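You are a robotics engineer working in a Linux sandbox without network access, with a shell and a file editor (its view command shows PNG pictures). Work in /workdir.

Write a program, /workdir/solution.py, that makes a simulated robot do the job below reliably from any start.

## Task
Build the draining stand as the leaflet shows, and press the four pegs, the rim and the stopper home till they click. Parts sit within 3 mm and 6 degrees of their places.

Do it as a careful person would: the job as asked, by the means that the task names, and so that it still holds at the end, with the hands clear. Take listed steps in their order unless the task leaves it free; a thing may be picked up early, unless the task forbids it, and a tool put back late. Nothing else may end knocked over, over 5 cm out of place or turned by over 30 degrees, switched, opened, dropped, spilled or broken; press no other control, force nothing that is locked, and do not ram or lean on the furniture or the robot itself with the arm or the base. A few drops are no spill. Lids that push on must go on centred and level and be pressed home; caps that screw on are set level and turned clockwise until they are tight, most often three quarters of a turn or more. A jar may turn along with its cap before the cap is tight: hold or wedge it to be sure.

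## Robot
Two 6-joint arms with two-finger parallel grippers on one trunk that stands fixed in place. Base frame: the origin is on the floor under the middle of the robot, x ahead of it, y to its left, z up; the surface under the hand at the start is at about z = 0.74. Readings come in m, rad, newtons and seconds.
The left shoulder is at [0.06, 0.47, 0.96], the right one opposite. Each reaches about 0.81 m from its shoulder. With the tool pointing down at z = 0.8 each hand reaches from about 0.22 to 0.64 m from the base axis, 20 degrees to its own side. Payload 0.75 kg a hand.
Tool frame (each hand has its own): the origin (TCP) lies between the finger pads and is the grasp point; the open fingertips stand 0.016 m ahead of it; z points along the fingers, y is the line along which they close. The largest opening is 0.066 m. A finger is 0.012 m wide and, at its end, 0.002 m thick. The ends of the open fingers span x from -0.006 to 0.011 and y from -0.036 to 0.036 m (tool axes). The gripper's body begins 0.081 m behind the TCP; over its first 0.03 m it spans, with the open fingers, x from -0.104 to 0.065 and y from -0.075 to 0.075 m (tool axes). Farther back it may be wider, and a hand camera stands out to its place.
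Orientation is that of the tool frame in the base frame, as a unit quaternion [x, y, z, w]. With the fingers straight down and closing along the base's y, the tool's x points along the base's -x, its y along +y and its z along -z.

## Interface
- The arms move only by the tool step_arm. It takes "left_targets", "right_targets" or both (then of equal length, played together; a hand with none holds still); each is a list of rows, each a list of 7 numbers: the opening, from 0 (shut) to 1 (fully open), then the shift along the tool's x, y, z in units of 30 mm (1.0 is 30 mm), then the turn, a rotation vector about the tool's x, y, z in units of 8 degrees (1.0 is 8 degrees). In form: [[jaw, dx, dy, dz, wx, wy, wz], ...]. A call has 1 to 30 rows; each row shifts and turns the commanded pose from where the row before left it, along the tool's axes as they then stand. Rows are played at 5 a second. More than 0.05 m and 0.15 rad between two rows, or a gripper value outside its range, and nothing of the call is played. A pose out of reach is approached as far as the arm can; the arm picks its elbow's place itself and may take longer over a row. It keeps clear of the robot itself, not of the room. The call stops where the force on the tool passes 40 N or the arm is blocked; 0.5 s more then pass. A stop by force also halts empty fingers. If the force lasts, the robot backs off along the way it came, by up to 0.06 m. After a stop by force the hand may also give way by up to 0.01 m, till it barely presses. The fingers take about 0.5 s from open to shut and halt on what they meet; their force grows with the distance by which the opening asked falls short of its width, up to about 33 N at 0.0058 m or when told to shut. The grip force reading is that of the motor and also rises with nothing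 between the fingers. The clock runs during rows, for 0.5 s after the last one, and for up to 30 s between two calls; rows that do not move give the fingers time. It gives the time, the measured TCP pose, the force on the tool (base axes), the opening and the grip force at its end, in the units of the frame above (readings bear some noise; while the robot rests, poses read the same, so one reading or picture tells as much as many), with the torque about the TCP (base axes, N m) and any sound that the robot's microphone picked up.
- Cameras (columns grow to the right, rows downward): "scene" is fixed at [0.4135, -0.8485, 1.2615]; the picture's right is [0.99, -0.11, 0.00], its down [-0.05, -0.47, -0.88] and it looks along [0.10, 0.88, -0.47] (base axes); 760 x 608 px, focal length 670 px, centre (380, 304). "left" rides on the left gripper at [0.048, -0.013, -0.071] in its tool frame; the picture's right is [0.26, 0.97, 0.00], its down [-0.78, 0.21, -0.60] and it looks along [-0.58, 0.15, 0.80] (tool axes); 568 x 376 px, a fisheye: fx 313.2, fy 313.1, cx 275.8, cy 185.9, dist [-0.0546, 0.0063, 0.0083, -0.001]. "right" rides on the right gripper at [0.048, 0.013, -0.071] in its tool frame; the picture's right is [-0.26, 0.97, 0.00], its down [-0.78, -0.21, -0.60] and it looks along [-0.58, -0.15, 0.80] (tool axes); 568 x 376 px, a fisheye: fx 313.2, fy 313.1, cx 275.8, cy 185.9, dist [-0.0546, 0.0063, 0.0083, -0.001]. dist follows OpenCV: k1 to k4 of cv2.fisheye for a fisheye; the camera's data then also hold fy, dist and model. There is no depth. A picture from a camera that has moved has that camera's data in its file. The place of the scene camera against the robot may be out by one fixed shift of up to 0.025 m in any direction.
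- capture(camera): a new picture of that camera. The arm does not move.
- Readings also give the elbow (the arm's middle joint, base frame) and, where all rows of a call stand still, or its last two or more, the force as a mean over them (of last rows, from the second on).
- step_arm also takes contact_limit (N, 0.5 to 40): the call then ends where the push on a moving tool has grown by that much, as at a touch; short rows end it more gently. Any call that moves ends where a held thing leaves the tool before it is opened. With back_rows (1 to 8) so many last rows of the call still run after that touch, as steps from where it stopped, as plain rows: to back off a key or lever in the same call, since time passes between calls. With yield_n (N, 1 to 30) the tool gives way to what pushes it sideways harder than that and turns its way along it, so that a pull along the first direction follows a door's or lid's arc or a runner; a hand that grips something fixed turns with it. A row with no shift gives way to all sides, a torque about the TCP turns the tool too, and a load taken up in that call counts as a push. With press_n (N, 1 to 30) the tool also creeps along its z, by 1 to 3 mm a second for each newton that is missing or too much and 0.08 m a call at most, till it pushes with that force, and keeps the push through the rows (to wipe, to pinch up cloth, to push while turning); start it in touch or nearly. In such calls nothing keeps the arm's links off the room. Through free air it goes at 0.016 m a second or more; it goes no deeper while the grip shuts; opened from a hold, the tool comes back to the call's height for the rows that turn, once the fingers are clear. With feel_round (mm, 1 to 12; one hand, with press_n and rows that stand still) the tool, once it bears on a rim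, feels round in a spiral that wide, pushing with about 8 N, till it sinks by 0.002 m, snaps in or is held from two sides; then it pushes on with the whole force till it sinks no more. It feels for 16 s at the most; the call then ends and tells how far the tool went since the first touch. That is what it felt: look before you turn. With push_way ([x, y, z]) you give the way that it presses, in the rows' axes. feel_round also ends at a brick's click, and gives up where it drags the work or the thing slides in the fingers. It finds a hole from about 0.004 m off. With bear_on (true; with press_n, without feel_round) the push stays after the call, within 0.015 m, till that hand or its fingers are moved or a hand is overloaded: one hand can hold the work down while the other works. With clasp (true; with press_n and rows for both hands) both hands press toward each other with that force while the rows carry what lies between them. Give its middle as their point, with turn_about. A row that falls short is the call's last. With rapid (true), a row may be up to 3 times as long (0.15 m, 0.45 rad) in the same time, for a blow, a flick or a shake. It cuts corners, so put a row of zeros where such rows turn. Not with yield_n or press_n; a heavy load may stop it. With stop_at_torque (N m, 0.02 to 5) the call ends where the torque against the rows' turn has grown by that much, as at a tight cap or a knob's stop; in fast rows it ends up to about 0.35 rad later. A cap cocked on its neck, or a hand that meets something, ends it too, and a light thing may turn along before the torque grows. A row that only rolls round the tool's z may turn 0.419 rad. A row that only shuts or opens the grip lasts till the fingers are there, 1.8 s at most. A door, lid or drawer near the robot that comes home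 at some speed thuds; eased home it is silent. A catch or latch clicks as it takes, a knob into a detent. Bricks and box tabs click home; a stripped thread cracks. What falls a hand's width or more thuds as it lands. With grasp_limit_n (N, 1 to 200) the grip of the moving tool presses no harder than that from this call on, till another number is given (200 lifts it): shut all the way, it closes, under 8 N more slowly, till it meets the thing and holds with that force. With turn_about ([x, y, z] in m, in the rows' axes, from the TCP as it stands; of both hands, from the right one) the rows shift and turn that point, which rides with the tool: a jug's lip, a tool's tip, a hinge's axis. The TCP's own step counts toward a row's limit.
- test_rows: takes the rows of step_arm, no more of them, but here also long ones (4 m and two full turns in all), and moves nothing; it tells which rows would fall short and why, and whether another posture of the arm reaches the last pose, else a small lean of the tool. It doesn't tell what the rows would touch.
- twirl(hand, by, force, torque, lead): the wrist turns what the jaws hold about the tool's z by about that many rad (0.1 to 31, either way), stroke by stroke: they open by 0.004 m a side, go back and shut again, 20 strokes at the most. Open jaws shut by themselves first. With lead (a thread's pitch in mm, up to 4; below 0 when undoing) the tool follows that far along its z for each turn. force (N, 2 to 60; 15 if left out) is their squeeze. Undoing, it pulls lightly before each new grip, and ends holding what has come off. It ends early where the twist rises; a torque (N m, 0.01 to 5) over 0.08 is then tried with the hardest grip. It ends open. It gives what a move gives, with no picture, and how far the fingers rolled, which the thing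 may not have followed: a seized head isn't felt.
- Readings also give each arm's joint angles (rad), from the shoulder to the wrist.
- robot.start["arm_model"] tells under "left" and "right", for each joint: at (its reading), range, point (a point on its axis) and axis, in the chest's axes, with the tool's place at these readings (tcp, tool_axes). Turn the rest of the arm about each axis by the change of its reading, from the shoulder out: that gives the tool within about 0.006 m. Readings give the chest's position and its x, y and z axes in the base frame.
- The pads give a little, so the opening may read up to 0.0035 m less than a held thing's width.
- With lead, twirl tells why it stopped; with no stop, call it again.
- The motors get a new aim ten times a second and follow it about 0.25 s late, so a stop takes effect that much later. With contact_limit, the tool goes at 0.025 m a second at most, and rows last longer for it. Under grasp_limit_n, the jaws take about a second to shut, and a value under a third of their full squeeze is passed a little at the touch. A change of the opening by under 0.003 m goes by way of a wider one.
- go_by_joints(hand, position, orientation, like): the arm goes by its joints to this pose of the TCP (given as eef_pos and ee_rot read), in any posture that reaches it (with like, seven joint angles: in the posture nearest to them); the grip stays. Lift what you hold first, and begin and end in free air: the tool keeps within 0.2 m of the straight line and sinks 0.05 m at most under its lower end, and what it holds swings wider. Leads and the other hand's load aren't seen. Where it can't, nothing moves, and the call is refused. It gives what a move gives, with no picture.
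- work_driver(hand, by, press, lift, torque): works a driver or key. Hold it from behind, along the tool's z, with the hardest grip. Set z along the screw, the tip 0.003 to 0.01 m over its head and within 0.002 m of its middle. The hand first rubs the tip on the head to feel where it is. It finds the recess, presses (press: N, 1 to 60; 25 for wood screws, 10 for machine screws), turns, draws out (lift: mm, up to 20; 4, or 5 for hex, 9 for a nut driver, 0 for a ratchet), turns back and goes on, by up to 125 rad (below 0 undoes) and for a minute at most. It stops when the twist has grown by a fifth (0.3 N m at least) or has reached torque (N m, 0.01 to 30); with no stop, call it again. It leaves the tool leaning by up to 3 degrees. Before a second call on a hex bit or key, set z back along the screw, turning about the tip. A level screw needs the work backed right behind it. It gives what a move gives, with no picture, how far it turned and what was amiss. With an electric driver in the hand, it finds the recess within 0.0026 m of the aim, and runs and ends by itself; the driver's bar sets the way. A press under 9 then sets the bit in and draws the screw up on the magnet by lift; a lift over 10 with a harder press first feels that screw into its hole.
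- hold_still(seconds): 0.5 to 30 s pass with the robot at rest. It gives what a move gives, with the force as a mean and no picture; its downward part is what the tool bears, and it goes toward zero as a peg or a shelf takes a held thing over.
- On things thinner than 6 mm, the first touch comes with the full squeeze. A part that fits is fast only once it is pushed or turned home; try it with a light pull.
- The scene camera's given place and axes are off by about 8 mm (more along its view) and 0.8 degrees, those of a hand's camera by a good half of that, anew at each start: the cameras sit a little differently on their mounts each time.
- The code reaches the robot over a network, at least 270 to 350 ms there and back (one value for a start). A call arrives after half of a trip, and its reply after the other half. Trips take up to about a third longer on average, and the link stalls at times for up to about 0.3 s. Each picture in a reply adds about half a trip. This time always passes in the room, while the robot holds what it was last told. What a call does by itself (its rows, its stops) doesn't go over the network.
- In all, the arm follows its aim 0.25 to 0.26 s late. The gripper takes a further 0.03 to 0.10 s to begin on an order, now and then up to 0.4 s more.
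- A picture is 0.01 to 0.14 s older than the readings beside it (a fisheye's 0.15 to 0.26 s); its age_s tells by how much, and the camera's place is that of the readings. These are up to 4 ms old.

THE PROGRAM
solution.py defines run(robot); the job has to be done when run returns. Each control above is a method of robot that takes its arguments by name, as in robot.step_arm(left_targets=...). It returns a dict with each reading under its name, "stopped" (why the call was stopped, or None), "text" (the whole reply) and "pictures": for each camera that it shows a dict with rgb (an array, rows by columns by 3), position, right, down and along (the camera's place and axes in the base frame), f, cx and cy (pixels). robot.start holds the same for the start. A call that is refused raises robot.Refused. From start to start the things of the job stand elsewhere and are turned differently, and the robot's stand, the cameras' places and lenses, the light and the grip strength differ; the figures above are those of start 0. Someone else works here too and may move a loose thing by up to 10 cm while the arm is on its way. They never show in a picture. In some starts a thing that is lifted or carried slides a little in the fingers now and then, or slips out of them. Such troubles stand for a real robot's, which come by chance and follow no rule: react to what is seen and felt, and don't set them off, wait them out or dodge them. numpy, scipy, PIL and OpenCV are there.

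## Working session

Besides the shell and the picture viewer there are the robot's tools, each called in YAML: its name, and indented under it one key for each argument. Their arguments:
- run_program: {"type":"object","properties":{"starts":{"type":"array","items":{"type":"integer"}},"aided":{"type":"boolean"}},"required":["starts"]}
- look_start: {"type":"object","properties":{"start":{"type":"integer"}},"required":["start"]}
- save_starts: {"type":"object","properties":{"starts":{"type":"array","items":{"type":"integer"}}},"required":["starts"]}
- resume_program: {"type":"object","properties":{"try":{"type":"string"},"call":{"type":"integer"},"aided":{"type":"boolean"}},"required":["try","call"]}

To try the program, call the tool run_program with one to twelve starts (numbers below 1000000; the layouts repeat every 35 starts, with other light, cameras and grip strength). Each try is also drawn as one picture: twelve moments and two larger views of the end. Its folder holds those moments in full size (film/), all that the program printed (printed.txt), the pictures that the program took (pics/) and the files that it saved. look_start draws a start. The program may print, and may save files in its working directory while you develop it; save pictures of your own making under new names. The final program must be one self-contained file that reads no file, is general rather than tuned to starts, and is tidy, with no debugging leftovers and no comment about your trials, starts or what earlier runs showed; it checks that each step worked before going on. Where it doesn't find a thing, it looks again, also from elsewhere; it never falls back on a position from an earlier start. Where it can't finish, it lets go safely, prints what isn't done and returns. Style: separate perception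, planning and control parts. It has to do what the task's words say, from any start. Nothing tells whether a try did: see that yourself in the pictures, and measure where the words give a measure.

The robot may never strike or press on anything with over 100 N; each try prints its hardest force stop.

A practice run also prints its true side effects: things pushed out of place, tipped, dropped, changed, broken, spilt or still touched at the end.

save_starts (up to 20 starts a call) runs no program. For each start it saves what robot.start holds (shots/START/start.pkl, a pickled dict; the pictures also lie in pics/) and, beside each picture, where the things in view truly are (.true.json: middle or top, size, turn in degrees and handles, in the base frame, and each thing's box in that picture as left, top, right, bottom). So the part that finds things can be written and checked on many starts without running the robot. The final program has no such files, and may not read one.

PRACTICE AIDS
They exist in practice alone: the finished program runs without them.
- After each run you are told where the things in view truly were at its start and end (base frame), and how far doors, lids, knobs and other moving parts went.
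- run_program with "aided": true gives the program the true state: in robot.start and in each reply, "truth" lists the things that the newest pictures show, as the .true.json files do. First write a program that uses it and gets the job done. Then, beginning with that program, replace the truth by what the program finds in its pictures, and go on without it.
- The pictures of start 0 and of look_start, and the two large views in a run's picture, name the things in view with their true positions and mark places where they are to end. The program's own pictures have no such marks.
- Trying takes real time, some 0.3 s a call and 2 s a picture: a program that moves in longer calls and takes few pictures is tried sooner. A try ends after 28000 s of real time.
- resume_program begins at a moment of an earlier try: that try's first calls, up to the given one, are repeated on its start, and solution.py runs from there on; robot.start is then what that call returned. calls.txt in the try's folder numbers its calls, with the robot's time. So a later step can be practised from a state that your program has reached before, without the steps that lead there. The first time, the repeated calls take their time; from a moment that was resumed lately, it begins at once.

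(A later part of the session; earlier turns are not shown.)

```bash
cd /workdir && cat src/l_job.py mk.py dev/live.py dev/cp.py dev/ed.py solution.py
```

```text
from k_control import *  # DEV
# ======================================================================================
# Control: both hands together.
# ======================================================================================

# Where the camera looks from and to in the survey, for the left hand; the right one mirrors it.
SURVEY = [((0.36, 0.17, 1.10), (0.54, 0.04)), ((0.43, 0.25, 1.05), (0.53, 0.06)), ((0.26, 0.13, 1.06), (0.40, 0.03)),
          ((0.27, 0.31, 1.06), (0.42, 0.28)), ((0.46, 0.34, 1.07), (0.66, 0.30)), ((0.48, 0.56, 1.05), (0.60, 0.42)),
          ((0.27, 0.50, 1.06), (0.43, 0.49)), ((0.38, 0.60, 1.05), (0.39, 0.42))]


class Crew:
    """Both hands: keeps them out of each other's way and looks through their cameras."""

    def __init__(self, robot):
        self.scene = Scene(robot.start)
        self.hands = {arm: Hand(robot, self.scene, arm) for arm in self.scene.arms}

    def park(self, arm):
        self.hands[arm].travel(arm.solve(pose((0.27, 0.46 * arm.side, 1.02), DOWNWARD)))

    def go(self, arm, goal, gap=None, then=()):
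        """Takes an arm to a posture; the other one makes way if it is near that or the postures to come."""
        scene, other = self.scene, self.scene.other(arm)
        room = Room(scene, arm, max(arm.gap, gap or 0))
        near = Room(scene, arm, OPENING)
        near.obstacles, near.floor = arm_body(other), 0
        if near.clearance(np.array([goal, *then])).min() < 18 * MM or route(room, goal) is None:
            self.park(other)
        self.hands[arm].travel(goal, gap)

    def look(self, arm, first=()):
        """Takes a picture and learns from it; the things given first are fitted after the surer ones."""
        view = self.hands[arm].snap()
        known = self.scene.known(*first)
        view.fits = self.scene.observe(view, known + list(first))
        return view

    def watch(self, arm, points, own=(), then=()):
        """Brings an idle arm's camera to where it sees some points, clear of the other arm's postures to come."""
        scene, worker = self.scene, self.scene.other(arm)
        beside = [worker.camera()[:3, 3]] if scene.held(worker) else []
        keep_off = [body for joints in then for body in arm_body(worker, joints)]
        now = view_worth(scene, arm, arm.joints, points, own, beside)
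        if now > 0.6:
            return
        for seed in range(3):
            goal, worth = vantage(scene, arm, points, own, beside, keep_off, seed)
            hook('say', f'   watch {now:.2f} -> {worth:.2f}')  # DEV
            if worth < 1.35 * now + 0.02:
                return
            if route(Room(scene, arm, OPENING), goal) is not None:
                return self.hands[arm].travel(goal, OPENING)

    def survey(self):
        """Looks over the whole table with both cameras."""
        views = []
        for arm in self.scene.arms:
            self.park(self.scene.other(arm))
            for eye, target in SURVEY:
                mirror = np.array([1, arm.side, 1])
                self.hands[arm].travel(looking(arm, eye * mirror, np.r_[target, MAT_TOP] * mirror), OPENING)
                views.append(self.hands[arm].snap())
        return views


def seen(view, thing):
    return convincing(thing, view.fits.get(thing))


def miss(part, place):
    """How far a part's feet are beside their places, how far it is above them, and how much it leans."""
    feet = np.array(part.kind.feet) * MM
    if part.pose[:3, 2] @ place[:3, 2] < 0 and part.kind is SLEEVE:
        place = place @ ends(SLEEVE)[1]
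    if part.pose[2, 2] < 0 and part.kind is SLEEVE:
        feet = feet + EZ * part.shape.high[2]
    offsets = min((carry(part.pose, feet) - carry(place, feet)[::way] for way in (1, -1)), key=norm)
    return np.linalg.norm(offsets[:, :2], axis=1).max(), offsets[:, 2].max(), angle_between(part.pose[:3, 2], place[:3, 2])


# ======================================================================================
# The job.
# ======================================================================================


class Builder:
    def __init__(self, robot):
        self.crew = Crew(robot)
        self.scene, self.hands = self.crew.scene, self.crew.hands

    def take_stock(self):
        scene = self.scene
        views = self.crew.survey()
        agreement = calibrate(scene, views)
        for thing in (scene.bar, *scene.rails, scene.sleeve, scene.rim, scene.grid, scene.stopper):
            find_loose(scene, thing, views)
        for view in views:
            scene.observe(view)
        scene.surveyed = True
        hook('say', f'stock {agreement:.2f} missing {[t.kind.name for t in scene.things if not t.found]}')  # DEV

    def pick(self, thing, grasp):
        """Closes a hand on a thing."""
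        arm, hand = grasp.arm, self.hands[grasp.arm]
        hook('say', f' pick {thing.kind.name} {arm.name} cost {grasp.cost:.1f} {grasp.hold.point} lean {angle_between((thing.pose @ grasp.tool)[:3, 2], -EZ) / DEG:.0f} gap {grasp.gap * 1e3:.0f}')  # DEV
        tool = thing.pose @ grasp.tool
        self.crew.go(arm, arm.solve(shifted(tool, HOVER * EZ)), OPENING, [arm.solve(tool)])
        view = self.crew.look(arm, [thing])
        if not seen(view, thing):
            raise Setback(f"the {thing.kind.name} is not where it was")
        hand.glide(shifted(thing.pose @ grasp.tool, 24 * MM * EZ), gap=grasp.gap)
        hand.glide(shifted(thing.pose @ grasp.tool, 9 * MM * EZ), 8 * MM)
        hand.settle(thing.pose @ grasp.tool, 1.3 * MM)
        hand.grip(0)
        hook('say', f'   gripped {arm.gap * 1e3:.1f} of {grasp.hold.width} F {hand.reply[arm.name + "_grasp_force"]}')  # DEV
        if not grasp.width - 4.5 * MM < arm.gap < grasp.width + 2.5 * MM:
            raise Setback(f"the grip on the {thing.kind.name} is {arm.gap / MM:.0f} mm wide")

    def lift(self, thing, grasp):
        arm = grasp.arm
        self.pick(thing, grasp)
        thing.attach(arm)
        pinch = carry(thing.unknown.value, np.array(grasp.hold.point) * MM)
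        thing.unknown.value = shifted(thing.unknown.value, -pinch[1] * EY)
        thing.loosen(scatter(0.8 * MM, 1.5 * DEG), carry(arm.tool(), pinch))
        self.hands[arm].rise(35 * MM)
        view = self.crew.look(arm, [thing])
        hook('held', self, thing, grasp, view)  # DEV

    def let_go(self, thing, grasp):
        hand = self.hands[grasp.arm]
        hand.relax()
        if thing.holder:
            thing.detach()
        hand.grip(release_gap(grasp.width))
        hand.rise(HOVER)

    def set_down(self, thing, grasp, place):
        arm, hand = grasp.arm, self.hands[grasp.arm]
        place = choose_placing(self.scene, thing, place[None], grasp.width)
        if place is None:
            raise Setback(f"the {thing.kind.name} cannot be put down as it is held")
        tool = place @ inverse(thing.unknown.value)
        self.crew.go(arm, arm.solve(shifted(tool, 35 * MM * EZ)), then=[arm.solve(tool)])
        thing.loosen(scatter(1 * MM, 2 * DEG), arm.tool()[:3, 3])
        self.crew.look(arm, [thing])
        tool = place @ inverse(thing.unknown.value)
        hand.glide(shifted(tool, 7 * MM * EZ))
        hand.glide(tool, force=-2 * EZ)
        self.let_go(thing, grasp)
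        thing.expect(place, thing.play(lying_flat(2.5 * MM, 3 * DEG, 0.3 * MM, 0.3 * DEG), place=place), self.scene.mat)
        hand.grip(OPENING)
        self.crew.look(arm, [thing])

    def put_aside(self, thing, keep_out=(), onward=None):
        _, grasp, place = plan_staging(self.scene, thing, keep_out, onward)
        if grasp is None:
            raise Setback(f"there is no way to put the {thing.kind.name} aside")
        hook('say', f' aside {thing.kind.name} to {place[:3, 3] * 1e3} yaw {yaw_of(place) / DEG:.0f}')  # DEV
        self.lift(thing, grasp)
        self.set_down(thing, grasp, place)

    def haul(self, shift):
        """Slides the base by a wall that faces the way it is to go."""
        scene, base = self.scene, self.scene.base
        facing = [unit(base.pose[:3, :3] @ np.multiply(hold.point, (1, 1, 0))) @ unit(shift) for hold in WALL_HOLDS]
        holds = [replace(hold, cost=0.5 * (1 - way)) for hold, way in zip(WALL_HOLDS, facing) if abs(way) > 0.7]
        grasp = best_grasp(scene, base, shifted(base.pose, shift)[None], holds=holds)
        if grasp is None:
            raise Setback("no hand can slide the base")
        arm, hand = grasp.arm, self.hands[grasp.arm]
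        self.pick(base, grasp)
        start = arm.tool()
        hand.glide(shifted(start, 0.1 * shift + 2.5 * MM * EZ), 5 * MM)
        hand.glide(shifted(start, shift + 2.5 * MM * EZ), 8 * MM)
        hand.glide(shifted(start, shift), force=0 * EZ)
        scene.shake(scene.stand(), lying_flat(4 * MM, 3 * DEG, 0, 0), pose((arm.tool()[:3, 3] - start[:3, 3]) * (1, 1, 0)))
        self.let_go(base, grasp)
        hand.rise(HOVER, OPENING)
        view = self.crew.look(arm, [base])
        hook('say', f'   hauled {seen(view, base)} {base.pose[:3, 3] * 1e3} {yaw_of(base.pose) / DEG:.1f}')  # DEV

    def bring_base(self, steps):
        scene = self.scene
        shift = choose_shift(scene, steps)
        hook('say', f'base shift {shift * 1e3}')  # DEV
        for thing in scene.known(scene.mat, scene.hoop_holder, scene.peg_holder, *scene.stand()) if norm(shift) else ():
            if gap_between(thing.shape, thing.pose, [lane(scene, shift)]) < 5 * MM:
                self.put_aside(thing, [lane(scene, shift)])
        for leg in (shift * EX, shift * EY):
            if norm(leg):
                self.haul(leg)

    def insert(self, part, grasp, seat_place):
        scene, kind, arm, hand = self.scene, part.kind, grasp.arm, self.hands[grasp.arm]
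        base, idle = scene.base, scene.other(grasp.arm)
        place = choose_placing(scene, part, shifted(base.pose @ seat_place, kind.drop * MM * EZ)[None], grasp.width)
        if place is None:
            raise Setback(f"the {kind.name} cannot be put in as it is held")
        local = inverse(base.pose) @ shifted(place, -kind.drop * MM * EZ)

        def tool_at(height):
            return shifted(base.pose @ local, height * MM * EZ) @ inverse(part.unknown.value)

        def report(tag):  # DEV
            m = miss(part, base.pose @ local); hook('say', f'   {tag}: miss {m[0] * 1e3:.2f} h {m[1] * 1e3:.1f} tilt {m[2] / DEG:.1f} F {np.array(hand.reply[arm.name + "_contact_force"])} gap {arm.gap * 1e3:.1f} clicks {hand.clicks}')  # DEV

        then = [arm.solve(tool_at(height)) for height in (kind.drop, 55)]
        self.crew.go(arm, arm.solve(tool_at(kind.entry + 16)), then=then)
        feet = carry(base.pose @ seat_place, np.array(kind.feet) * MM) + (kind.entry + 3) * MM * EZ
        ring = np.array([(0, 0, 0), (9, 0, 6), (-9, 0, 6), (0, 9, 6), (0, -9, 6)]) * MM
        self.crew.watch(idle, (feet[:, None] + ring).reshape(-1, 3), [part], then)
        part.loosen(scatter(1 * MM, 2 * DEG), arm.tool()[:3, 3])
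        views = [self.crew.look(each, [part]) for each in (arm, idle)]
        report(f'over {[round(v.fits[part].agreement, 2) if part in v.fits else None for v in views]}')  # DEV
        if not any(seen(view, part) for view in views):
            raise Setback(f"the {kind.name} is not seen in the hand")
        hand.glide(tool_at(kind.entry + 7))
        report('down')  # DEV
        views = [self.crew.look(each, [part]) for each in (arm, idle)]
        report('look')  # DEV
        for height in (4, 3, 2.5, 2):
            hand.glide(tool_at(kind.entry + height))
            report('align')  # DEV
            if miss(part, base.pose @ local)[0] < 0.6 * MM:
                break
        hand.glide(tool_at(max(kind.entry - 4, kind.drop)), 3 * MM, force=-1 * EZ)
        report('enter')  # DEV
        if not kind.drop:
            hand.glide(tool_at(0), 4 * MM, force=-4 * EZ)
            report('home')  # DEV
        clicks = hand.clicks
        for force in (10, 17, 24, 30) if kind.clicks else ():
            hand.glide(tool_at(0), force=-force * EZ)
            report(f'press {force}')  # DEV
            if hand.clicks > clicks:
                break
        self.let_go(part, grasp)
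        scene.shake(scene.stand(), lying_flat(1 * MM, 0.4 * DEG, 0, 0))
        part.unknown.value = shifted(part.pose, -kind.drop * MM * EZ)
        part.loosen(scatter((1 * MM, 1 * MM, 2.5 * MM), 2 * DEG))
        hand.grip(OPENING)
        views = [self.crew.look(each, [part]) for each in (idle, arm)]
        report(f'left {[round(v.fits[part].agreement, 2) if part in v.fits else None for v in views]} rel {(inverse(base.pose) @ part.pose)[:3, 3] * 1e3}')  # DEV
        part.seat = seat_place

    def mount(self, part, seat_place):
        scene = self.scene
        hook('checkpoint', self, part)  # DEV
        place = shifted(scene.base.pose @ seat_place, part.kind.drop * MM * EZ)
        grasp = best_grasp(scene, part, place[None])
        if grasp is None or grasp.cost > 2.5:
            self.put_aside(part, onward=place)
            grasp = best_grasp(scene, part, place[None])
        self.lift(part, grasp)
        self.insert(part, grasp, seat_place)

    def build(self):
        scene = self.scene
        if not scene.surveyed:
            self.take_stock()
            hook('checkpoint', self, None)  # DEV
        left, right = [scene.left], [scene.right]
        rails = sorted(scene.rails, key=lambda rail: norm(rail.middle - scene.base.middle))
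        phases = [[(left, part, place) for part, place in zip(rails + scene.hoops, RAIL_SEATS + HOOP_SEATS)],
                  [(right, scene.grid, GRID_SEAT), (right, scene.sleeve, SLEEVE_SEAT), (right, scene.rim, RIM_SEAT), (right, scene.stopper, STOPPER_SEAT)],
                  [(scene.arms, scene.bar, BAR_SEAT)] + [(right, part, place) for part, place in zip(scene.pegs, PEG_SEATS)]]
        for phase in phases:
            if all(part.seat is None for _, part, _ in phase):
                self.bring_base([(arms, part.kind, place) for arms, part, place in phase])
            for _, part, place in phase:
                if part.seat is None:
                    self.mount(part, place)
        for arm in scene.arms:
            self.crew.park(arm)


def run(robot):
    Builder(robot).build()
"""mk.py            -> dev stub for a whole run
mk.py RUN CALL [job] -> dev stub that resumes from a checkpoint
mk.py final      -> the self-contained program"""
import sys,glob,re
a=sys.argv[1:]
if a[:1]==['final']:
    text='\n\n'.join(''.join(l for l in open(f) if not l.rstrip().endswith('# DEV')).strip('\n')+'\n' for f in sorted(glob.glob('/workdir/src/[a-z]_*.py')))
    text=re.sub(r'\n{4,}','\n\n\n',text)
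    text=text.replace('surprise: float','surprise: float').replace('float(np.sqrt(moved @ pull)),\n               )','float(np.sqrt(moved @ pull)))')
    open(a[1] if len(a)>1 else '/workdir/solution.py','w').write(text)
else:
    args=''
    if a:
        d=glob.glob(f'/workdir/runs/{a[0]}*')[0]; args=f", resume='{d}/cp{int(a[1]):04d}.pkl', base={a[1]}"
        if len(a)>2: args+=f", job=__import__('jobs').{a[2]}"
    open('/workdir/solution.py','w').write(f"import sys; sys.path[:0]=['/workdir/dev','/workdir/src']\nimport live\ndef run(robot):\n    live.go(robot{args})\n")
"""development wrapper: logs replies, draws overlays, keeps checkpoints; RESUME names a checkpoint file"""
import os; os.environ['OMP_NUM_THREADS']=os.environ['OPENBLAS_NUM_THREADS']='1'
from vis import *
import rec,traceback,io
KINDS={k.name:k for k in (MAT,HOOP_HOLDER,PEG_HOLDER,BASE,RAIL,BAR,HOOP,PEG,GRID,SLEEVE,RIM,STOPPER)}
class P(pickle.Pickler):
    def persistent_id(s,o):
        if isinstance(o,Kind): return 'k'+o.name
        if isinstance(o,Shape): return next(('s'+k.name for k in KINDS.values() if k.shape is o),None)
        if isinstance(o,(rec.Rec,rec.Replay)): return 'robot'
        if isinstance(o,Blobs): return 'none'
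def load_state(fn,robot):
    class U(pickle.Unpickler):
        def persistent_load(s,i): return robot if i=='robot' else None if i=='none' else KINDS[i[1:]] if i[0]=='k' else KINDS[i[1:]].shape
    return U(open(fn,'rb')).load()
def go(robot,resume=None,base=0,job=None,out='.',save=True):
    R=robot if isinstance(robot,rec.Replay) else rec.Rec(robot); say=open(out+'/say.txt','w',buffering=1); os.makedirs(out+'/ov',exist_ok=True); t0=time.time(); c0=time.process_time(); obs=open(out+'/obs.pkl','wb')
    def on(name,*a):
        n=R.n+base
        if name=='say': print(n,a[0],file=say)
        elif name=='observed' and a[0].surveyed:
            S,v,fits=a; cv2.imwrite(f'{out}/ov/{n:04d}.jpg',draw(v.picture,fits,1.5,f'{n} {v.arm.name}'),[1,88])
            pickle.dump(dict(n=R.n,arm=v.arm.name,cam=v.picture.pose,blocked=np.packbits(v.picture.blocked),things=[(t.kind.name,t.found,t.pose,t.holder and t.holder.name,t.seat is not None,fits[t].agreement if t in fits else None,fits[t].found if t in fits else 0,fits[t].share if t in fits else 0) for t in S.things]),obs); obs.flush()
        elif name=='checkpoint':
            print(n,'== checkpoint',a[1].kind.name if a[1] else '',f'real {time.time()-t0:.0f} cpu {time.process_time()-c0:.0f}',file=say)
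            if save: P(open(f'{out}/cp{n:04d}.pkl','wb')).dump(a[0])
        elif name=='held':
            b,t,g,v=a; d=difference(t.unknown.value,inverse(g.tool)); f=v.fits.get(t); print(n,f'   held {f.agreement if f else -1:.2f} off {d[:3]*1e3} {d[3:]/DEG} gap {g.arm.gap*1e3:.1f}',file=say)
        elif name=='found': print(n,'   found',a[1].kind.name,round(a[2],2),a[1].middle*1e3,file=say)
    HOOKS[:]=[on]
    B=load_state(resume,R) if resume else Builder(R)
    try: (job or Builder.build)(B)
    except rec.End: pass
    except Exception: print(traceback.format_exc()[-1500:],file=say); print('CRASH',R.n+base,traceback.format_exc()[-200:])
    on('checkpoint',B,None)
    return B
from live import *
def load_cp(run,n=None):
    d=glob.glob(f'/workdir/runs/{run}*')[0]; f=sorted(glob.glob(d+'/cp*.pkl'))[-1] if n is None else f'{d}/cp{n:04d}.pkl'
    return load_state(f,None)
def sub(f,a,b,n=1):
    f='/workdir/src/'+f; s=open(f).read(); assert a in s,(f,a); assert n!=1 or s.count(a)==1,(f,a,s.count(a)); open(f,'w').write(s.replace(a,b))
def between(f,a,b,new):
    f='/workdir/src/'+f; s=open(f).read(); i=s.index(a); k=s.index(b,i+1) if b else len(s); open(f,'w').write(s[:i]+new+s[k:])
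import sys; sys.path[:0]=['/workdir/dev','/workdir/src']
import live
def run(robot):
    live.go(robot, resume='/workdir/runs/010_start8/cp0034.pkl', base=34)
```

```bash
cd /workdir && cat dev/vis.py dev/rec.py dev/t3.py dev/sheet.py dev/q2.py; ls runs; cut -c1-170 runs/011*/say.txt | head -150
```

```text
import sys; sys.path[:0]=['/workdir/src','/workdir/dev']
import pickle,time,glob,os
import importlib
globals().update({k:v for k,v in vars(importlib.import_module(os.path.basename(sorted(glob.glob('/workdir/src/[a-z]_*.py'))[-1])[:-3])).items() if not k.startswith('__')})
from sheet import sheet
from plot import plot
np.set_printoptions(precision=2,suppress=True,linewidth=200)
def load(run):
    log=pickle.load(open(f'/workdir/runs/{run}/log.pkl','rb')); return [e for e in log if e[0]=='pic']
def start_of(s): return pickle.load(open(f'/workdir/shots/{s%35}/start.pkl','rb'))
def draw(p,fits,s=1,text='',names=True):
    im=cv2.resize(np.ascontiguousarray(p.rgb[:,:,::-1]).astype(np.uint8),None,fx=s,fy=s,interpolation=cv2.INTER_CUBIC)
    cv2.drawContours(im,cv2.findContours(cv2.resize(p.blocked,None,fx=s,fy=s,interpolation=0),cv2.RETR_LIST,1)[0],-1,(120,60,60))
    for t,f in fits.items():
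        if not f: continue
        for u,h in zip(f.overlay.pixels,f.hits):
            cv2.circle(im,tuple(np.rint(((u+.5)*s-.5)*8).astype(int)),int(2+2*s),(0,255,255) if h>.05 else (0,0,255),-1,cv2.LINE_AA,3)
        if names: cv2.putText(im,f'{f.agreement:.2f}',tuple((f.overlay.pixels.mean(0)*s).astype(int)),0,.4,(255,0,255) if convincing(f) else (0,0,255),1)
    cv2.putText(im,text,(4,im.shape[0]-6),0,.5,(0,0,255),1)
    return im
import pickle,cv2,numpy as np,os
class Rec:
    """wraps the robot, logs every reply (pictures as png bytes)"""
    def __init__(s,robot,name='log.pkl'):
        s.r=robot; s.Refused=robot.Refused; s.start=robot.start; s.f=open(name,'wb'); s.n=0; s.put('start',{},robot.start)
    def put(s,name,kw,rep):
        rep=dict(rep)
        if rep.get('pictures'): rep['pictures']={k:dict(v,rgb=cv2.imencode('.png',np.asarray(v['rgb']),[cv2.IMWRITE_PNG_COMPRESSION,1])[1]) for k,v in rep['pictures'].items()}
        pickle.dump((name,kw,rep),s.f); s.f.flush()
    def __getattr__(s,name):
        if name.startswith('__'): raise AttributeError(name)
        def call(**kw):
            s.n+=1
            try: rep=getattr(s.r,name)(**kw)
            except s.Refused as e: pickle.dump((name,kw,{'refused':str(e)}),s.f); raise
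            s.put(name,kw,rep); return rep
        return call
def read(path):
    f=open(path,'rb'); out=[]
    while True:
        try: out.append(pickle.load(f))
        except EOFError: return out
def unpack(rep):
    rep=dict(rep)
    if rep.get('pictures'): rep['pictures']={k:dict(v,rgb=cv2.imdecode(v['rgb'],1)) for k,v in rep['pictures'].items()}
    return rep
class End(BaseException): pass
class Replay:
    class Refused(Exception): pass
    def __init__(s,path,upto=None):
        s.log=read(path); s.start=unpack(s.log[0][2]); s.n=0; s.upto=upto or len(s.log)-1
    def __getattr__(s,name):
        if name.startswith('__'): raise AttributeError(name)
        def call(**kw):
            if s.n>=s.upto: raise End()
            s.n+=1; nm,k,rep=s.log[s.n]
            if nm!=name: print('replay diverged at',s.n,nm,name); raise End()
            if 'refused' in rep: raise s.Refused(rep['refused'])
            return unpack(rep)
        return call
from vis import *
from rec import *
import json
def survey_views(run):
    R=Replay(f'/workdir/runs/{run}/log.pkl'); S=Scene(R.start); H=Hand(R,S,S.left); V=[]; truth={}
    for nm,kw,rep in R.log[1:]:
        if nm=='capture':
            a=S.left if kw['camera']=='left' else S.right; V.append(S.view(a,unpack(rep)['pictures'][a.name]))
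            for t in rep.get('truth') or []: truth[(t['name'],tuple(np.round(t['centre'],3)))]=t
            if len(V)==16: break
        else: H.read(rep)
    return S,V,list(truth.values())
NAME={'base':'draining base','rail':'plate rail','peg bar':'peg bar','hoop':'plate hoop','peg':'glass peg','grid':'drain grid','sleeve':'cutlery sleeve','rim':'sleeve rim','stopper':'stopper'}
def compare(t,truth):
    c=[x for x in truth if NAME.get(t.kind.name,'?') in x['name']]
    if not c: return f'at {t.middle*1e3} T{angle_between(t.pose[:3,2],EZ)/DEG:.0f}'
    x=min(c,key=lambda x:norm(t.middle-x['centre'])); return f"{np.round((t.middle-x['centre'])*1e3).astype(int)} T{angle_between(t.pose[:3,2],EZ)/DEG:.0f}/{x['tilt']}"
if __name__=='__main__':
  for s in sys.argv[1:]:
    S,V,truth=survey_views(f'009_start{s}' if '_' not in s else s); t0=time.time(); seen={}; sc={}
    HOOKS[:]=[lambda n,*a: seen.__setitem__(a[1],a[2]) if n=='observed' else sc.__setitem__(a[1],a[2]) if n=='found' else None]
    ag=calibrate(S,V); t1=time.time()
    for t in[S.bar,*S.rails,S.sleeve,S.rim,S.grid,S.stopper]: find_loose(S,t,V)
    t2=time.time()
    for v in V: S.observe(v)
    print(s,f'agree {ag:.2f} time {t1-t0:.0f}+{t2-t1:.0f} yaw {yaw_of(S.base.pose)/DEG:.1f}','base',compare(S.base,truth),'hoop',compare(S.hoops[0],truth),'peg',compare(S.pegs[0],truth))
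    print('   ',' | '.join(f'{t.kind.name} {sc[t]:.2f} {compare(t,truth) if t.found else "LOST"}' for t in sc))
    sheet([draw(v.picture,seen[v]) for v in V],f'../v/sv{s}.png',4)
import pickle,sys,cv2,numpy as np
def sheet(ims,out,cols=3,scale=1):
    ims=[cv2.resize(i,None,fx=scale,fy=scale,interpolation=cv2.INTER_CUBIC) if scale!=1 else i for i in ims]
    while len(ims)%cols: ims.append(np.zeros_like(ims[0]))
    cv2.imwrite(out,np.vstack([np.hstack(ims[i:i+cols]) for i in range(0,len(ims),cols)]))
if __name__=='__main__':
    log=pickle.load(open(sys.argv[1],'rb')); pics=[e for e in log if e[0]=='pic']
    sel=eval(sys.argv[2]); ims=[]
    for i in sel:
        im=pics[i][3]['rgb'][:,:,::-1].copy(); cv2.putText(im,f'{i} {pics[i][2]}',(5,370),0,.6,(0,0,255),2); ims.append(im)
    sheet(ims,'/workdir/v/s.png',int(sys.argv[3]) if len(sys.argv)>3 else 3,float(sys.argv[4]) if len(sys.argv)>4 else 1)
from cp import *
L=rec.read(glob.glob(f'/workdir/runs/{sys.argv[1]}*/log.pkl')[0]); base=int(sys.argv[2])
seen_=set()
for i,(n,kw,r) in enumerate(L):
    t=r.get('text','')
    for l in t.split('\n'):
        k=l.split(':')[0]
        if not k.startswith(('left','right','chest','time_s','taken')) and i and n!='capture': print(i+base,l[:200])
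        if k not in seen_ and i: seen_.add(k)
print(seen_)
002_start1
004_start0
005_start8
006_start15
006_start8
007_start15
008_start0
008_start3
009_start0
009_start15
009_start17
009_start20
009_start21
009_start24
009_start28
009_start29
009_start33
009_start34
009_start6
009_start7
010_start8
011_start8
34 base shift [-100.13    0.      0.  ]
34  aside peg bar to [437.95 440.54 740.  ] yaw 0
34  pick peg bar left cost 0.0 (0, 0, 11) lean 0 gap 45
39    settle [-0.01  0.29  0.33] [-0.03 -0.16  0.02]
40    gripped 27.2 of 28 F 29.8
42    held 0.91 off [-0.96 -0.11  0.55] [ 0.62 -0.19  0.15] gap 27.2
51  pick base left cost 0.3 (0, -97.5, 12.5) lean 10 gap 21
56    settle [ 0.1   0.12 -1.02] [ 0.22 -0.09  0.16]
57    gripped 4.3 of 4 F 29.6
65    hauled True [428.12  22.15 752.43] -88.7
65 == checkpoint rail real 100 cpu 22
65  pick rail left cost 0.5 (0, 0, 10) lean 20 gap 39
70    settle [-0.45 -1.17  0.95] [-0.23 -0.03 -0.29]
71    settle [ 0.65 -1.57  0.32] [-0.06  0.12 -0.18]
72    settle [ 0.46 -1.1  -0.59] [-0.08 -0.11  0.19]
73    gripped 21.4 of 22 F 30.1
75    held 0.90 off [-1.6   0.17 -0.79] [-0.8  -0.21  0.58] gap 21.4
77    watch 0.10 -> 0.72
80    over [np.float64(0.93), np.float64(0.61)]: miss 2.90 h 27.1 tilt 1.4 F [ 0.1  0.  -0.1] gap 21.4 clicks 0
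81    down: miss 2.54 h 22.8 tilt 0.2 F [ 7.1 -6.3 -0.3] gap 21.4 clicks 0
83    look: miss 0.81 h 22.8 tilt 1.0 F [ 7.1 -6.3 -0.3] gap 21.4 clicks 0
84    align: miss 1.86 h 16.5 tilt 0.3 F [-9.6  7.3  0.8] gap 21.4 clicks 0
85    align: miss 1.08 h 17.2 tilt 0.2 F [-5.5  4.4 -2.3] gap 21.4 clicks 0
86    align: miss 1.95 h 15.3 tilt 0.4 F [-2.1  1.3 -1.8] gap 21.4 clicks 0
87    align: miss 1.38 h 15.1 tilt 0.4 F [ 3.3 -2.  -0.1] gap 21.4 clicks 0
88    enter: miss 1.25 h 8.3 tilt 0.1 F [-13.3   7.8   3. ] gap 21.4 clicks 0
89    home: miss 0.47 h 1.2 tilt 0.1 F [-1.2  0.5 16.4] gap 21.4 clicks 0
95    left [np.float64(0.85), np.float64(0.86)] rel [-34.58  72.     7.1 ]: miss 1.04 h 1.3 tilt 0.2 F [-3.8  2.4 -0.5] gap 66.0 clicks 0
95 == checkpoint rail real 165 cpu 25
95  pick rail left cost 0.0 (0, 0, 10) lean 0 gap 39
101    settle [-1.12  0.98  0.5 ] [ 0.16 -0.05 -0.04]
102    settle [-1.29 -0.43 -0.2 ] [-0.08  0.18 -0.2 ]
103    settle [-0.99 -0.43 -0.09] [-0.08  0.18 -0.04]
104    gripped 21.1 of 22 F 30.4
106    held 0.90 off [-1.03  0.03 -0.06] [ 0.19 -0.15  0.03] gap 21.1
108    watch 0.00 -> 0.79
111    over [np.float64(0.9), np.float64(0.74)]: miss 4.98 h 26.4 tilt 1.1 F [-1.8  2.6 -1.1] gap 21.1 clicks 0
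112    down: miss 2.41 h 20.8 tilt 0.4 F [ 4.1 -3.7 -1.8] gap 21.1 clicks 0
114    look: miss 3.35 h 21.0 tilt 0.3 F [ 4.1 -3.7 -1.8] gap 21.1 clicks 0
115    align: miss 2.59 h 20.3 tilt 0.4 F [ 7.8 -9.4  1. ] gap 21.1 clicks 0
116    align: miss 2.74 h 12.8 tilt 0.7 F [-2.6  3.2 -0.8] gap 21.1 clicks 0
117    align: miss 1.96 h 13.3 tilt 0.1 F [ 11.8 -12.4  -2.1] gap 21.1 clicks 0
118    align: miss 1.96 h 13.3 tilt 0.5 F [  9.3 -10.3  -3.4] gap 21.1 clicks 0
119    enter: miss 1.43 h 10.0 tilt 0.3 F [-6.4  5.7  2.3] gap 21.1 clicks 0
120    home: miss 1.99 h 1.0 tilt 0.5 F [ 2.3 -1.8 13. ] gap 21.1 clicks 0
126    left [np.float64(0.81), np.float64(0.88)] rel [-34.8    2.15   6.52]: miss 1.28 h 1.0 tilt 0.4 F [ 4.1 -4.2  0.1] gap 66.2 clicks 0
126 == checkpoint hoop real 231 cpu 28
126  pick hoop left cost 0.9 (0, 0, 86) lean 31 gap 25
132    settle [-0.63  0.21  0.08] [ 0.01  0.02 -0.11]
133    gripped 7.0 of 8 F 30.2
135    held 0.84 off [-0.2   0.83 -0.49] [-0.34 -0.6  -0.35] gap 7.0
137    watch 0.00 -> 0.66
140    over [np.float64(0.64), np.float64(0.97)]: miss 3.86 h 26.5 tilt 0.5 F [  7.6 -12.3   0.7] gap 7.0 clicks 0
141    down: miss 2.64 h 21.9 tilt 0.3 F [-0.2  1.4 -2.1] gap 7.0 clicks 0
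143    look: miss 4.71 h 23.4 tilt 0.5 F [-0.2  1.4 -2.1] gap 7.0 clicks 0
144    align: miss 1.33 h 22.0 tilt 0.3 F [ 2.  -3.8  0.2] gap 7.0 clicks 0
145    align: miss 0.21 h 16.3 tilt 0.2 F [ 1.2 -3.1  1.3] gap 7.0 clicks 0
146    enter: miss 1.66 h 5.3 tilt 0.3 F [ 2.2 -4.5  3.7] gap 7.0 clicks 0
147    home: miss 3.35 h -3.4 tilt 0.7 F [-3.7  4.1 12.2] gap 7.0 clicks 0
153    left [np.float64(0.93), np.float64(0.87)] rel [34.69 37.37  7.36]: miss 1.90 h -2.4 tilt 0.6 F [ 2.7 -4.8  1.4] gap 66.0 clicks 0
153 == checkpoint hoop real 298 cpu 32
153  pick hoop left cost 0.5 (0, 0, 86) lean 31 gap 25
158    settle [-0.07 -0.24  0.31] [-0.02 -0.14 -0.05]
159    gripped 7.1 of 8 F 30.5
161    held 0.67 off [-1.43  0.84 -0.95] [-0.48 -0.86 -0.54] gap 7.1
162    watch 0.22 -> 0.55
165    over [np.float64(0.71), None]: miss 5.71 h 30.2 tilt 1.0 F [-1.7  2.6 -1.1] gap 7.1 clicks 0
166    down: miss 0.82 h 19.1 tilt 0.5 F [-3.7  6.1 -3.4] gap 7.1 clicks 0
168    look: miss 3.52 h 22.0 tilt 1.3 F [-3.7  6.1 -3.4] gap 7.1 clicks 0
169    align: miss 1.57 h 18.3 tilt 0.2 F [-4.   4.9 -1. ] gap 7.1 clicks 0
170    align: miss 0.87 h 16.5 tilt 0.2 F [-2.7  3.3 -1.2] gap 7.1 clicks 0
171    align: miss 0.71 h 17.3 tilt 0.2 F [-2.6  2.2 -1.4] gap 7.1 clicks 0
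172    align: miss 0.73 h 14.8 tilt 0.2 F [-4.1  5.6 -1.3] gap 7.1 clicks 0
173    enter: miss 1.53 h 7.6 tilt 0.1 F [ 1.1 -3.6  4.4] gap 7.1 clicks 0
174    home: miss 3.39 h -3.1 tilt 0.6 F [-3.9  5.2 12. ] gap 7.1 clicks 0
180    left [np.float64(0.97), np.float64(0.89)] rel [ 7.14 37.96  5.94]: miss 1.95 h -3.6 tilt 0.9 F [-1.2  2.4 -0.5] gap 65.2 clicks 0
180 == checkpoint hoop real 358 cpu 35
180  pick hoop left cost 0.2 (0, 0, 86) lean 21 gap 25
186    settle [-0.42 -0.16  0.39] [-0.09  0.15 -0.12]
187    gripped 6.8 of 8 F 29.4
189    held 0.76 off [-0.67  0.33  1.03] [-0.08 -0.58  0.11] gap 6.8
190    watch 0.08 -> 0.62
194    over [np.float64(0.76), np.float64(0.98)]: miss 2.77 h 32.1 tilt 0.2 F [-3.5  4.8 -1.4] gap 6.8 clicks 0
195    down: miss 1.43 h 20.8 tilt 0.3 F [-6.2  9.2 -0.7] gap 6.8 clicks 0
197    look: miss 1.27 h 20.7 tilt 0.3 F [-6.2  9.2 -0.7] gap 6.8 clicks 0
198    align: miss 0.57 h 16.9 tilt 0.1 F [ 10.6 -13.5   0.3] gap 6.8 clicks 0
199    enter: miss 1.90 h 7.2 tilt 0.4 F [-1.1  1.   3. ] gap 6.8 clicks 0
200    home: miss 2.66 h -2.1 tilt 0.5 F [-4.9  8.6 10.9] gap 6.8 clicks 0
206    left [np.float64(0.92), np.float64(0.73)] rel [-20.91  36.67   7.63]: miss 1.39 h -2.3 tilt 0.2 F [-2.   2.6 -1.2] gap 65.1 clicks 0
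206 == checkpoint hoop real 424 cpu 38
206  pick hoop left cost 0.1 (0, 0, 86) lean 10 gap 25
211    settle [-1.07  0.38  0.21] [ 0.13  0.07 -0.17]
212    settle [-0.1  -0.62 -0.87] [-0.12 -0.04  0.04]
213    gripped 6.7 of 8 F 30.0
215    held 0.90 off [-0.3   1.54 -0.59] [-1.02  0.08  0.55] gap 6.7
216    watch 0.31 -> 0.55
219    over [np.float64(0.87), np.float64(0.96)]: miss 4.37 h 32.1 tilt 1.0 F [ 0.6 -0.7  1.3] gap 6.7 clicks 0
220    down: miss 2.68 h 21.7 tilt 0.5 F [ 2.6 -1.7  1.5] gap 6.7 clicks 0
222    look: miss 2.17 h 21.9 tilt 0.5 F [ 2.6 -1.7  1.5] gap 6.7 clicks 0
223    align: miss 0.60 h 17.0 tilt 0.1 F [-2.9  4.7 -1.4] gap 6.7 clicks 0
224    align: miss 2.27 h 16.2 tilt 0.5 F [ 0.8  0.1 -2.8] gap 6.7 clicks 0
225    align: miss 1.11 h 17.8 tilt 0.1 F [-0.6 -0.2 -2.7] gap 6.7 clicks 0
226    align: miss 1.58 h 16.7 tilt 0.3 F [-8.5  8.  -3.4] gap 6.7 clicks 0
227    enter: miss 1.60 h 6.7 tilt 0.2 F [ 2.2 -1.6  4.2] gap 6.7 clicks 0
228    home: miss 2.47 h -2.4 tilt 0.5 F [-2.   2.6 12.1] gap 6.7 clicks 0
234    left [np.float64(1.0), np.float64(0.83)] rel [-47.91  37.03   7.78]: miss 0.56 h -1.9 tilt 0.6 F [-1.4  1.5 -0.9] gap 65.5 clicks 0
234 == checkpoint hoop real 481 cpu 41
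234  pick hoop left cost 0.0 (0, 0, 86) lean 10 gap 25
239    settle [-1.27  0.06 -0.15] [0.02 0.09 0.01]
240    settle [-0.38 -0.74 -0.35] [-0.08  0.09 -0.11]
241    gripped 6.7 of 8 F 30.0
243    held 0.86 off [0.01 0.57 0.  ] [-0.36  0.2   0.3 ] gap 6.7
244    watch 0.21 -> 0.62
248    over [np.float64(0.83), np.float64(0.98)]: miss 4.28 h 32.0 tilt 1.0 F [-2.4  3.2 -1.7] gap 6.7 clicks 0
249    down: miss 0.82 h 20.8 tilt 0.2 F [ 4.7 -5.   0.7] gap 6.7 clicks 0
251    look: miss 0.89 h 20.7 tilt 0.3 F [ 4.7 -5.   0.7] gap 6.7 clicks 0
252    align: miss 1.06 h 19.2 tilt 0.3 F [-7.2  7.  -3.3] gap 6.7 clicks 0
253    align: miss 0.55 h 15.5 tilt 0.1 F [-1.3  0.7 -1.2] gap 6.7 clicks 0
254    enter: miss 0.66 h 7.7 tilt 0.1 F [ 3.  -3.   3.8] gap 6.7 clicks 0
255    home: miss 1.78 h -2.6 tilt 0.4 F [ 3.4 -4.7 13.3] gap 6.7 clicks 0
261    left [np.float64(0.98), np.float64(0.83)] rel [-76.65  37.26   7.64]: miss 1.23 h -2.2 tilt 0.3 F [ 7.5 -6.9  0.9] gap 65.3 clicks 0
261 == checkpoint hoop real 545 cpu 44
261  pick hoop left cost 0.0 (0, 0, 86) lean 0 gap 25
266    settle [-0.32 -0.66 -1.32] [0.09 0.1  0.04]
267    settle [-0.23 -0.72  0.7 ] [-0.35  0.1  -0.07]
268    settle [-1.34  0.47 -0.41] [ 0.1   0.22 -0.07]
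269    gripped 7.1 of 8 F 29.6
271    held 0.99 off [-2.59 -0.82  0.16] [ 0.49 -0.86  0.49] gap 7.1
272    watch 0.37 -> 0.66
275    over [np.float64(1.0), np.float64(0.98)]: miss 3.84 h 33.4 tilt 0.3 F [ 1.3 -1.   0.3] gap 7.1 clicks 0
276    down: miss 1.21 h 21.3 tilt 0.3 F [-8.3  6.8 -2.9] gap 7.1 clicks 0
278    look: miss 1.10 h 21.6 tilt 0.2 F [-8.3  6.8 -2.9] gap 7.1 clicks 0
279    align: miss 1.65 h 16.8 tilt 0.2 F [ 8.2 -7.2  1.8] gap 7.1 clicks 0
280    align: miss 2.04 h 16.5 tilt 0.4 F [ 8.9 -6.8  0. ] gap 7.1 clicks 0
281    align: miss 1.11 h 18.7 tilt 0.2 F [-10.5   8.5  -2.6] gap 7.1 clicks 0
282    align: miss 1.21 h 15.5 tilt 0.1 F [-5.   4.6 -1.9] gap 7.1 clicks 0
283    enter: miss 0.72 h 8.7 tilt 0.1 F [ 2.4 -3.2  5.4] gap 7.1 clicks 0
284    home: miss 1.80 h -3.2 tilt 0.4 F [ 6.7 -5.4 12.4] gap 7.1 clicks 0
290    left [np.float64(0.97), np.float64(0.87)] rel [-104.45   36.92    7.52]: miss 0.92 h -2.4 tilt 0.2 F [ 0.7 -0.8 -0.1] gap 65.6 clicks 0
290 base shift [-0.  0.  0.]
290 == checkpoint grid real 597 cpu 46
290  pick grid right cost 0.7 (0, 0, 7.3) lean 10 gap 66
295    settle [-1.48  1.18 -0.12] [0.18 0.25 0.15]
296    settle [1.14 0.17 0.44] [ 0.27 -0.27  0.03]
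297    settle [-0.32  0.77  0.21] [-0.07  0.18 -0.02]
298    gripped 47.0 of 49 F 29.8
300    held 0.74 off [-1.53 -0.29  1.47] [ 0.46 -1.14  0.  ] gap 47.0
301    watch 0.00 -> 0.59
305    over [np.float64(0.63), np.float64(0.75)]: miss 2.11 h 28.6 tilt 0.2 F [2.8 2.3 1.7] gap 47.0 clicks 0
306    down: miss 1.95 h 19.5 tilt 0.5 F [-6.8 -8.   1. ] gap 47.0 clicks 0
```

View /workdir/start0/pics/000_scene.png

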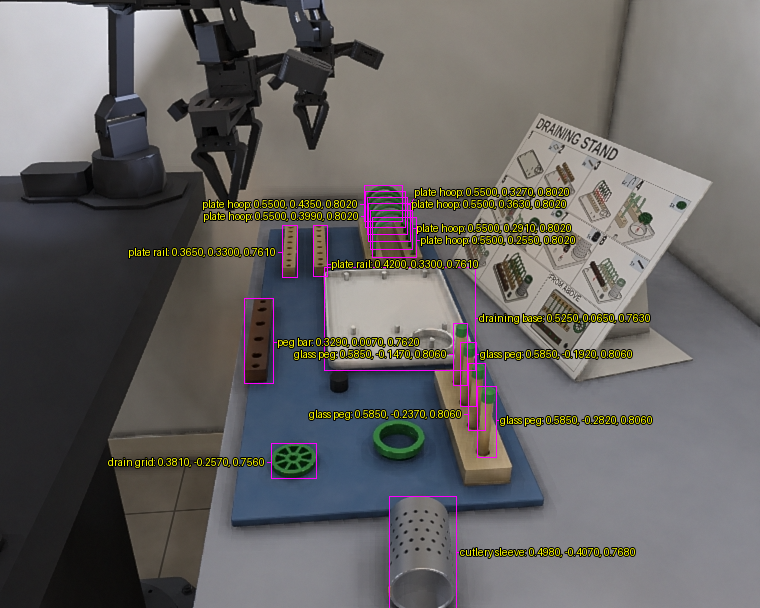

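```bash
cd /workdir && cut -c1-170 runs/011*/say.txt | sed -n '150,260p' | grep -v settle
```

```text
306    down: miss 1.95 h 19.5 tilt 0.5 F [-6.8 -8.   1. ] gap 47.0 clicks 0
308    look: miss 1.94 h 20.0 tilt 0.5 F [-6.8 -8.   1. ] gap 47.0 clicks 0
309    align: miss 0.20 h 17.2 tilt 0.2 F [4.8 4.1 1.4] gap 47.0 clicks 0
310    enter: miss 0.58 h 12.3 tilt 0.1 F [-2.4 -3.5  7.3] gap 47.0 clicks 0
316    left [np.float64(0.79), np.float64(0.69)] rel [103.9   44.88   6.71]: miss 0.30 h 0.7 tilt 0.1 F [ 3.6  3.6 -3.7] gap 66.1 clicks 0
316 == checkpoint sleeve real 644 cpu 49
316  pick sleeve right cost 0.1 (0, 0, 72) lean 10 gap 66
324    gripped 56.0 of 57 F 29.8
326    held 0.62 off [0.79 0.3  1.  ] [-0.35 -0.21  0.22] gap 56.0
329    watch 0.00 -> 0.57
332    over [np.float64(0.49), np.float64(0.95)]: miss 2.38 h 31.6 tilt 0.2 F [-8.9 -9.3 -2.5] gap 56.0 clicks 0
333    down: miss 1.63 h 20.6 tilt 0.3 F [ -9.3 -10.3  -2.1] gap 56.0 clicks 0
335    look: miss 1.35 h 20.9 tilt 0.2 F [ -9.3 -10.3  -2.1] gap 56.0 clicks 0
336    align: miss 0.96 h 17.6 tilt 0.1 F [-0.1 -0.5  0.4] gap 56.0 clicks 0
337    align: miss 1.36 h 12.8 tilt 0.2 F [ 3.7  3.8 -3.5] gap 56.0 clicks 0
338    align: miss 0.70 h 16.9 tilt 0.2 F [10.8  9.9 -1.1] gap 56.0 clicks 0
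339    align: miss 0.86 h 14.5 tilt 0.1 F [11.3 11.5 -0.6] gap 56.0 clicks 0
340    enter: miss 0.98 h 10.3 tilt 0.2 F [0.7 0.2 4. ] gap 56.0 clicks 0
341    home: miss 0.44 h -0.5 tilt 0.2 F [ 3.  4. 15.] gap 56.0 clicks 0
347    left [np.float64(0.88), np.float64(0.58)] rel [104.1   44.4    6.18]: miss 0.22 h 0.2 tilt 0.3 F [ 8.3  8.3 -0.8] gap 64.8 clicks 0
347 == checkpoint rim real 714 cpu 52
347  pick rim right cost 0.0 (0, 0, 13) lean 8 gap 66
353    gripped 56.6 of 57.6 F 29.7
355    held 0.77 off [ 1.59 -0.67 -2.71] [ 2.4   3.38 -0.4 ] gap 56.6
358    over [np.float64(0.62), np.float64(0.63)]: miss 4.50 h 23.0 tilt 0.2 F [-6.3 -6.5 -1.9] gap 56.6 clicks 0
359    down: miss 2.43 h 18.2 tilt 0.4 F [ -9.1 -10.5  -1.9] gap 56.6 clicks 0
361    look: miss 1.97 h 18.8 tilt 0.3 F [ -9.1 -10.5  -1.9] gap 56.6 clicks 0
362    align: miss 1.08 h 9.9 tilt 0.4 F [-2.3 -2.  -0.8] gap 56.6 clicks 0
363    align: miss 0.21 h 8.7 tilt 0.1 F [-2.3 -2.  -4.8] gap 56.6 clicks 0
364    enter: miss 1.53 h 2.6 tilt 0.5 F [1.6 1.5 6.1] gap 56.6 clicks 0
365    home: miss 0.88 h 1.2 tilt 0.2 F [ 4.8  4.5 15.6] gap 56.6 clicks 0
366    press 10: miss 0.97 h 0.7 tilt 0.2 F [-1.8 -2.2 23.4] gap 56.6 clicks 0
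367    press 17: miss 8.76 h -24.6 tilt 3.0 F [ 2.9  4.7 19.7] gap 55.6 clicks 0
368    press 24: miss 13.07 h -23.9 tilt 3.6 F [-0.3  0.9 19.3] gap 55.6 clicks 0
369    press 30: miss 39.54 h -69.1 tilt 10.3 F [-0.6  5.4  9.4] gap 34.6 clicks 0
375    left [np.float64(0.0), np.float64(0.0)] rel [120.41   8.82  14.09]: miss 39.47 h -68.9 tilt 10.3 F [ 7.8  7.4 -1.9] gap 65.6 clicks 0
375 == checkpoint stopper real 793 cpu 54
375  pick stopper right cost 0.0 (0, 0, 12) lean 0 gap 41
381    gripped 22.8 of 24 F 30.0
383    held 0.97 off [-1.79 -0.15  0.5 ] [ 0.1  -0.87  0.09] gap 22.8
384    watch 0.00 -> 0.68
388    over [np.float64(1.0), np.float64(0.86)]: miss 0.82 h 25.5 tilt 1.5 F [ 2.1  1.1 -0.9] gap 22.8 clicks 0
389    down: miss 0.13 h 19.5 tilt 0.3 F [-7.4 -8.4  0.2] gap 22.8 clicks 0
391    look: miss 0.66 h 20.0 tilt 0.6 F [-7.4 -8.4  0.2] gap 22.8 clicks 0
392    align: miss 1.73 h 14.7 tilt 0.2 F [-1.7 -2.9 -0.3] gap 22.8 clicks 0
393    align: miss 0.50 h 14.7 tilt 0.1 F [ 3.3  4.3 -1.6] gap 22.8 clicks 0
394    enter: miss 0.61 h 9.0 tilt 0.1 F [-2.6 -4.1  5.5] gap 22.8 clicks 0
395    home: miss 0.64 h -1.2 tilt 0.1 F [ 5.8  6.4 14.9] gap 22.8 clicks 0
396    press 10: miss 0.45 h -1.0 tilt 0.1 F [6.6 9.2 6.5] gap 22.8 clicks 0
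397    press 17: miss 0.49 h -1.4 tilt 0.2 F [ 8.8 13.6 17.4] gap 22.8 clicks 0
398    press 24: miss 0.40 h -1.6 tilt 0.3 F [ 2.1  5.  27.4] gap 22.8 clicks 0
399    press 30: miss 2.33 h -7.1 tilt 0.3 F [ 4.3 10.1 31. ] gap 22.7 clicks 0
405    left [np.float64(0.68), np.float64(0.48)] rel [103.63 -54.84   0.14]: miss 0.22 h -7.9 tilt 0.5 F [ 7.1  8.3 -2.3] gap 65.7 clicks 0
405 base shift [-0.  0.  0.]
405 == checkpoint peg bar real 873 cpu 57
405  pick peg bar left cost 0.7 (0, 0, 11) lean 0 gap 37
413    gripped 27.2 of 28 F 30.8
415    held 0.96 off [ 1.3  -0.29  5.61] [ 0.46  0.98 -0.13] gap 27.2
417    watch 0.00 -> 0.51
420    over [np.float64(0.89), np.float64(0.78)]: miss 10.03 h 22.6 tilt 1.2 F [-3.2  7.7 -1.9] gap 27.2 clicks 0
421    down: miss 3.83 h 16.8 tilt 0.6 F [ 2.7 -3.7 -3.5] gap 27.2 clicks 0
423    look: miss 5.27 h 17.2 tilt 0.7 F [ 2.7 -3.7 -3.5] gap 27.2 clicks 0
424    align: miss 2.57 h 15.9 tilt 0.6 F [ 2.6 -3.1 -3.8] gap 27.2 clicks 0
425    align: miss 2.32 h 15.9 tilt 0.4 F [-2.4  3.3 -3.7] gap 27.2 clicks 0
426    align: miss 1.26 h 16.7 tilt 0.1 F [-4.9  5.5 -1.9] gap 27.2 clicks 0
427    align: miss 0.99 h 16.5 tilt 0.2 F [ 3.9 -3.8 -2.6] gap 27.2 clicks 0
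428    enter: miss 0.75 h 4.8 tilt 0.2 F [ 1.5 -4.7  3.7] gap 27.2 clicks 0
429    home: miss 0.32 h 0.6 tilt 0.1 F [ 3.2 -5.9 21.1] gap 27.2 clicks 0
435    left [np.float64(0.9), np.float64(0.9)] rel [-34.4  -61.52   6.95]: miss 1.06 h 1.0 tilt 0.1 F [ 1.6 -2.8  0.7] gap 66.1 clicks 0
435 == checkpoint peg real 950 cpu 61
435  pick peg right cost 0.6 (0, 0, 91) lean 30 gap 31
441    gripped 12.6 of 13.8 F 29.5
443    held 0.64 off [ 0.94 -0.36  0.48] [ 0.11  0.68 -0.01] gap 12.6
445    watch 0.08 -> 0.96
448    over [np.float64(0.8), np.float64(0.73)]: miss 1.98 h 30.2 tilt 1.3 F [4.8 9.2 2.7] gap 12.6 clicks 0
449    down: miss 2.01 h 25.3 tilt 0.4 F [-3.4 -8.2  0.7] gap 12.6 clicks 0
451    look: miss 1.87 h 25.6 tilt 0.3 F [-3.4 -8.2  0.7] gap 12.6 clicks 0
452    align: miss 1.52 h 22.1 tilt 0.6 F [-0.6 -0.7  1.6] gap 12.6 clicks 0
453    align: miss 1.02 h 18.0 tilt 0.2 F [0.1 1.3 1. ] gap 12.6 clicks 0
454    align: miss 1.67 h 16.5 tilt 0.4 F [ 7.3 12.9 -0.8] gap 12.6 clicks 0
455    align: miss 1.87 h 16.7 tilt 0.2 F [ 4.3 11.8  0.3] gap 12.6 clicks 0
456    enter: miss 2.04 h 16.0 tilt 0.5 F [-0.6  0.9  9.3] gap 12.6 clicks 0
457    home: miss 7.71 h 14.6 tilt 2.0 F [-1.9 -3.5 18. ] gap 12.6 clicks 0
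458    press 10: miss 3.08 h -1.7 tilt 0.7 F [-4.1 -8.5 22.3] gap 10.7 clicks 0
459    press 17: miss 23.75 h -28.5 tilt 4.7 F [-0.3 -1.7 15.8] gap 10.6 clicks 0
Traceback (most recent call last):
  File "/workdir/dev/live.py", line 30, in go
    try: (job or Builder.build)(B)
         ~~~~~~~~~~~~~~~~~~~~~~^^^
  File "/workdir/src/l_job.py", line 274, in build
    self.mount(part, place)
    ~~~~~~~~~~^^^^^^^^^^^^^
  File "/workdir/src/l_job.py", line 257, in mount
    self.insert(part, grasp, seat_place)
    ~~~~~~~~~~~^^^^^^^^^^^^^^^^^^^^^^^^^
  File "/workdir/src/l_job.py", line 235, in insert
    hand.glide(tool_at(0), force=-force * EZ)
    ~~~~~~~~~~^^^^^^^^^^^^^^^^^^^^^^^^^^^^^^^
  File "/workdir/src/k_control.py", line 124, in glide
    self.follow(postures, **options)
    ~~~~~~~~~~~^^^^^^^^^^^^^^^^^^^^^
  File "/workdir/src/k_control.py", line 72, in follow
    self.play(chain.forward(np.vstack([aims, ending])), None if gap is None else [gap / OPENING] * (len(aims) + len(ending)))
```

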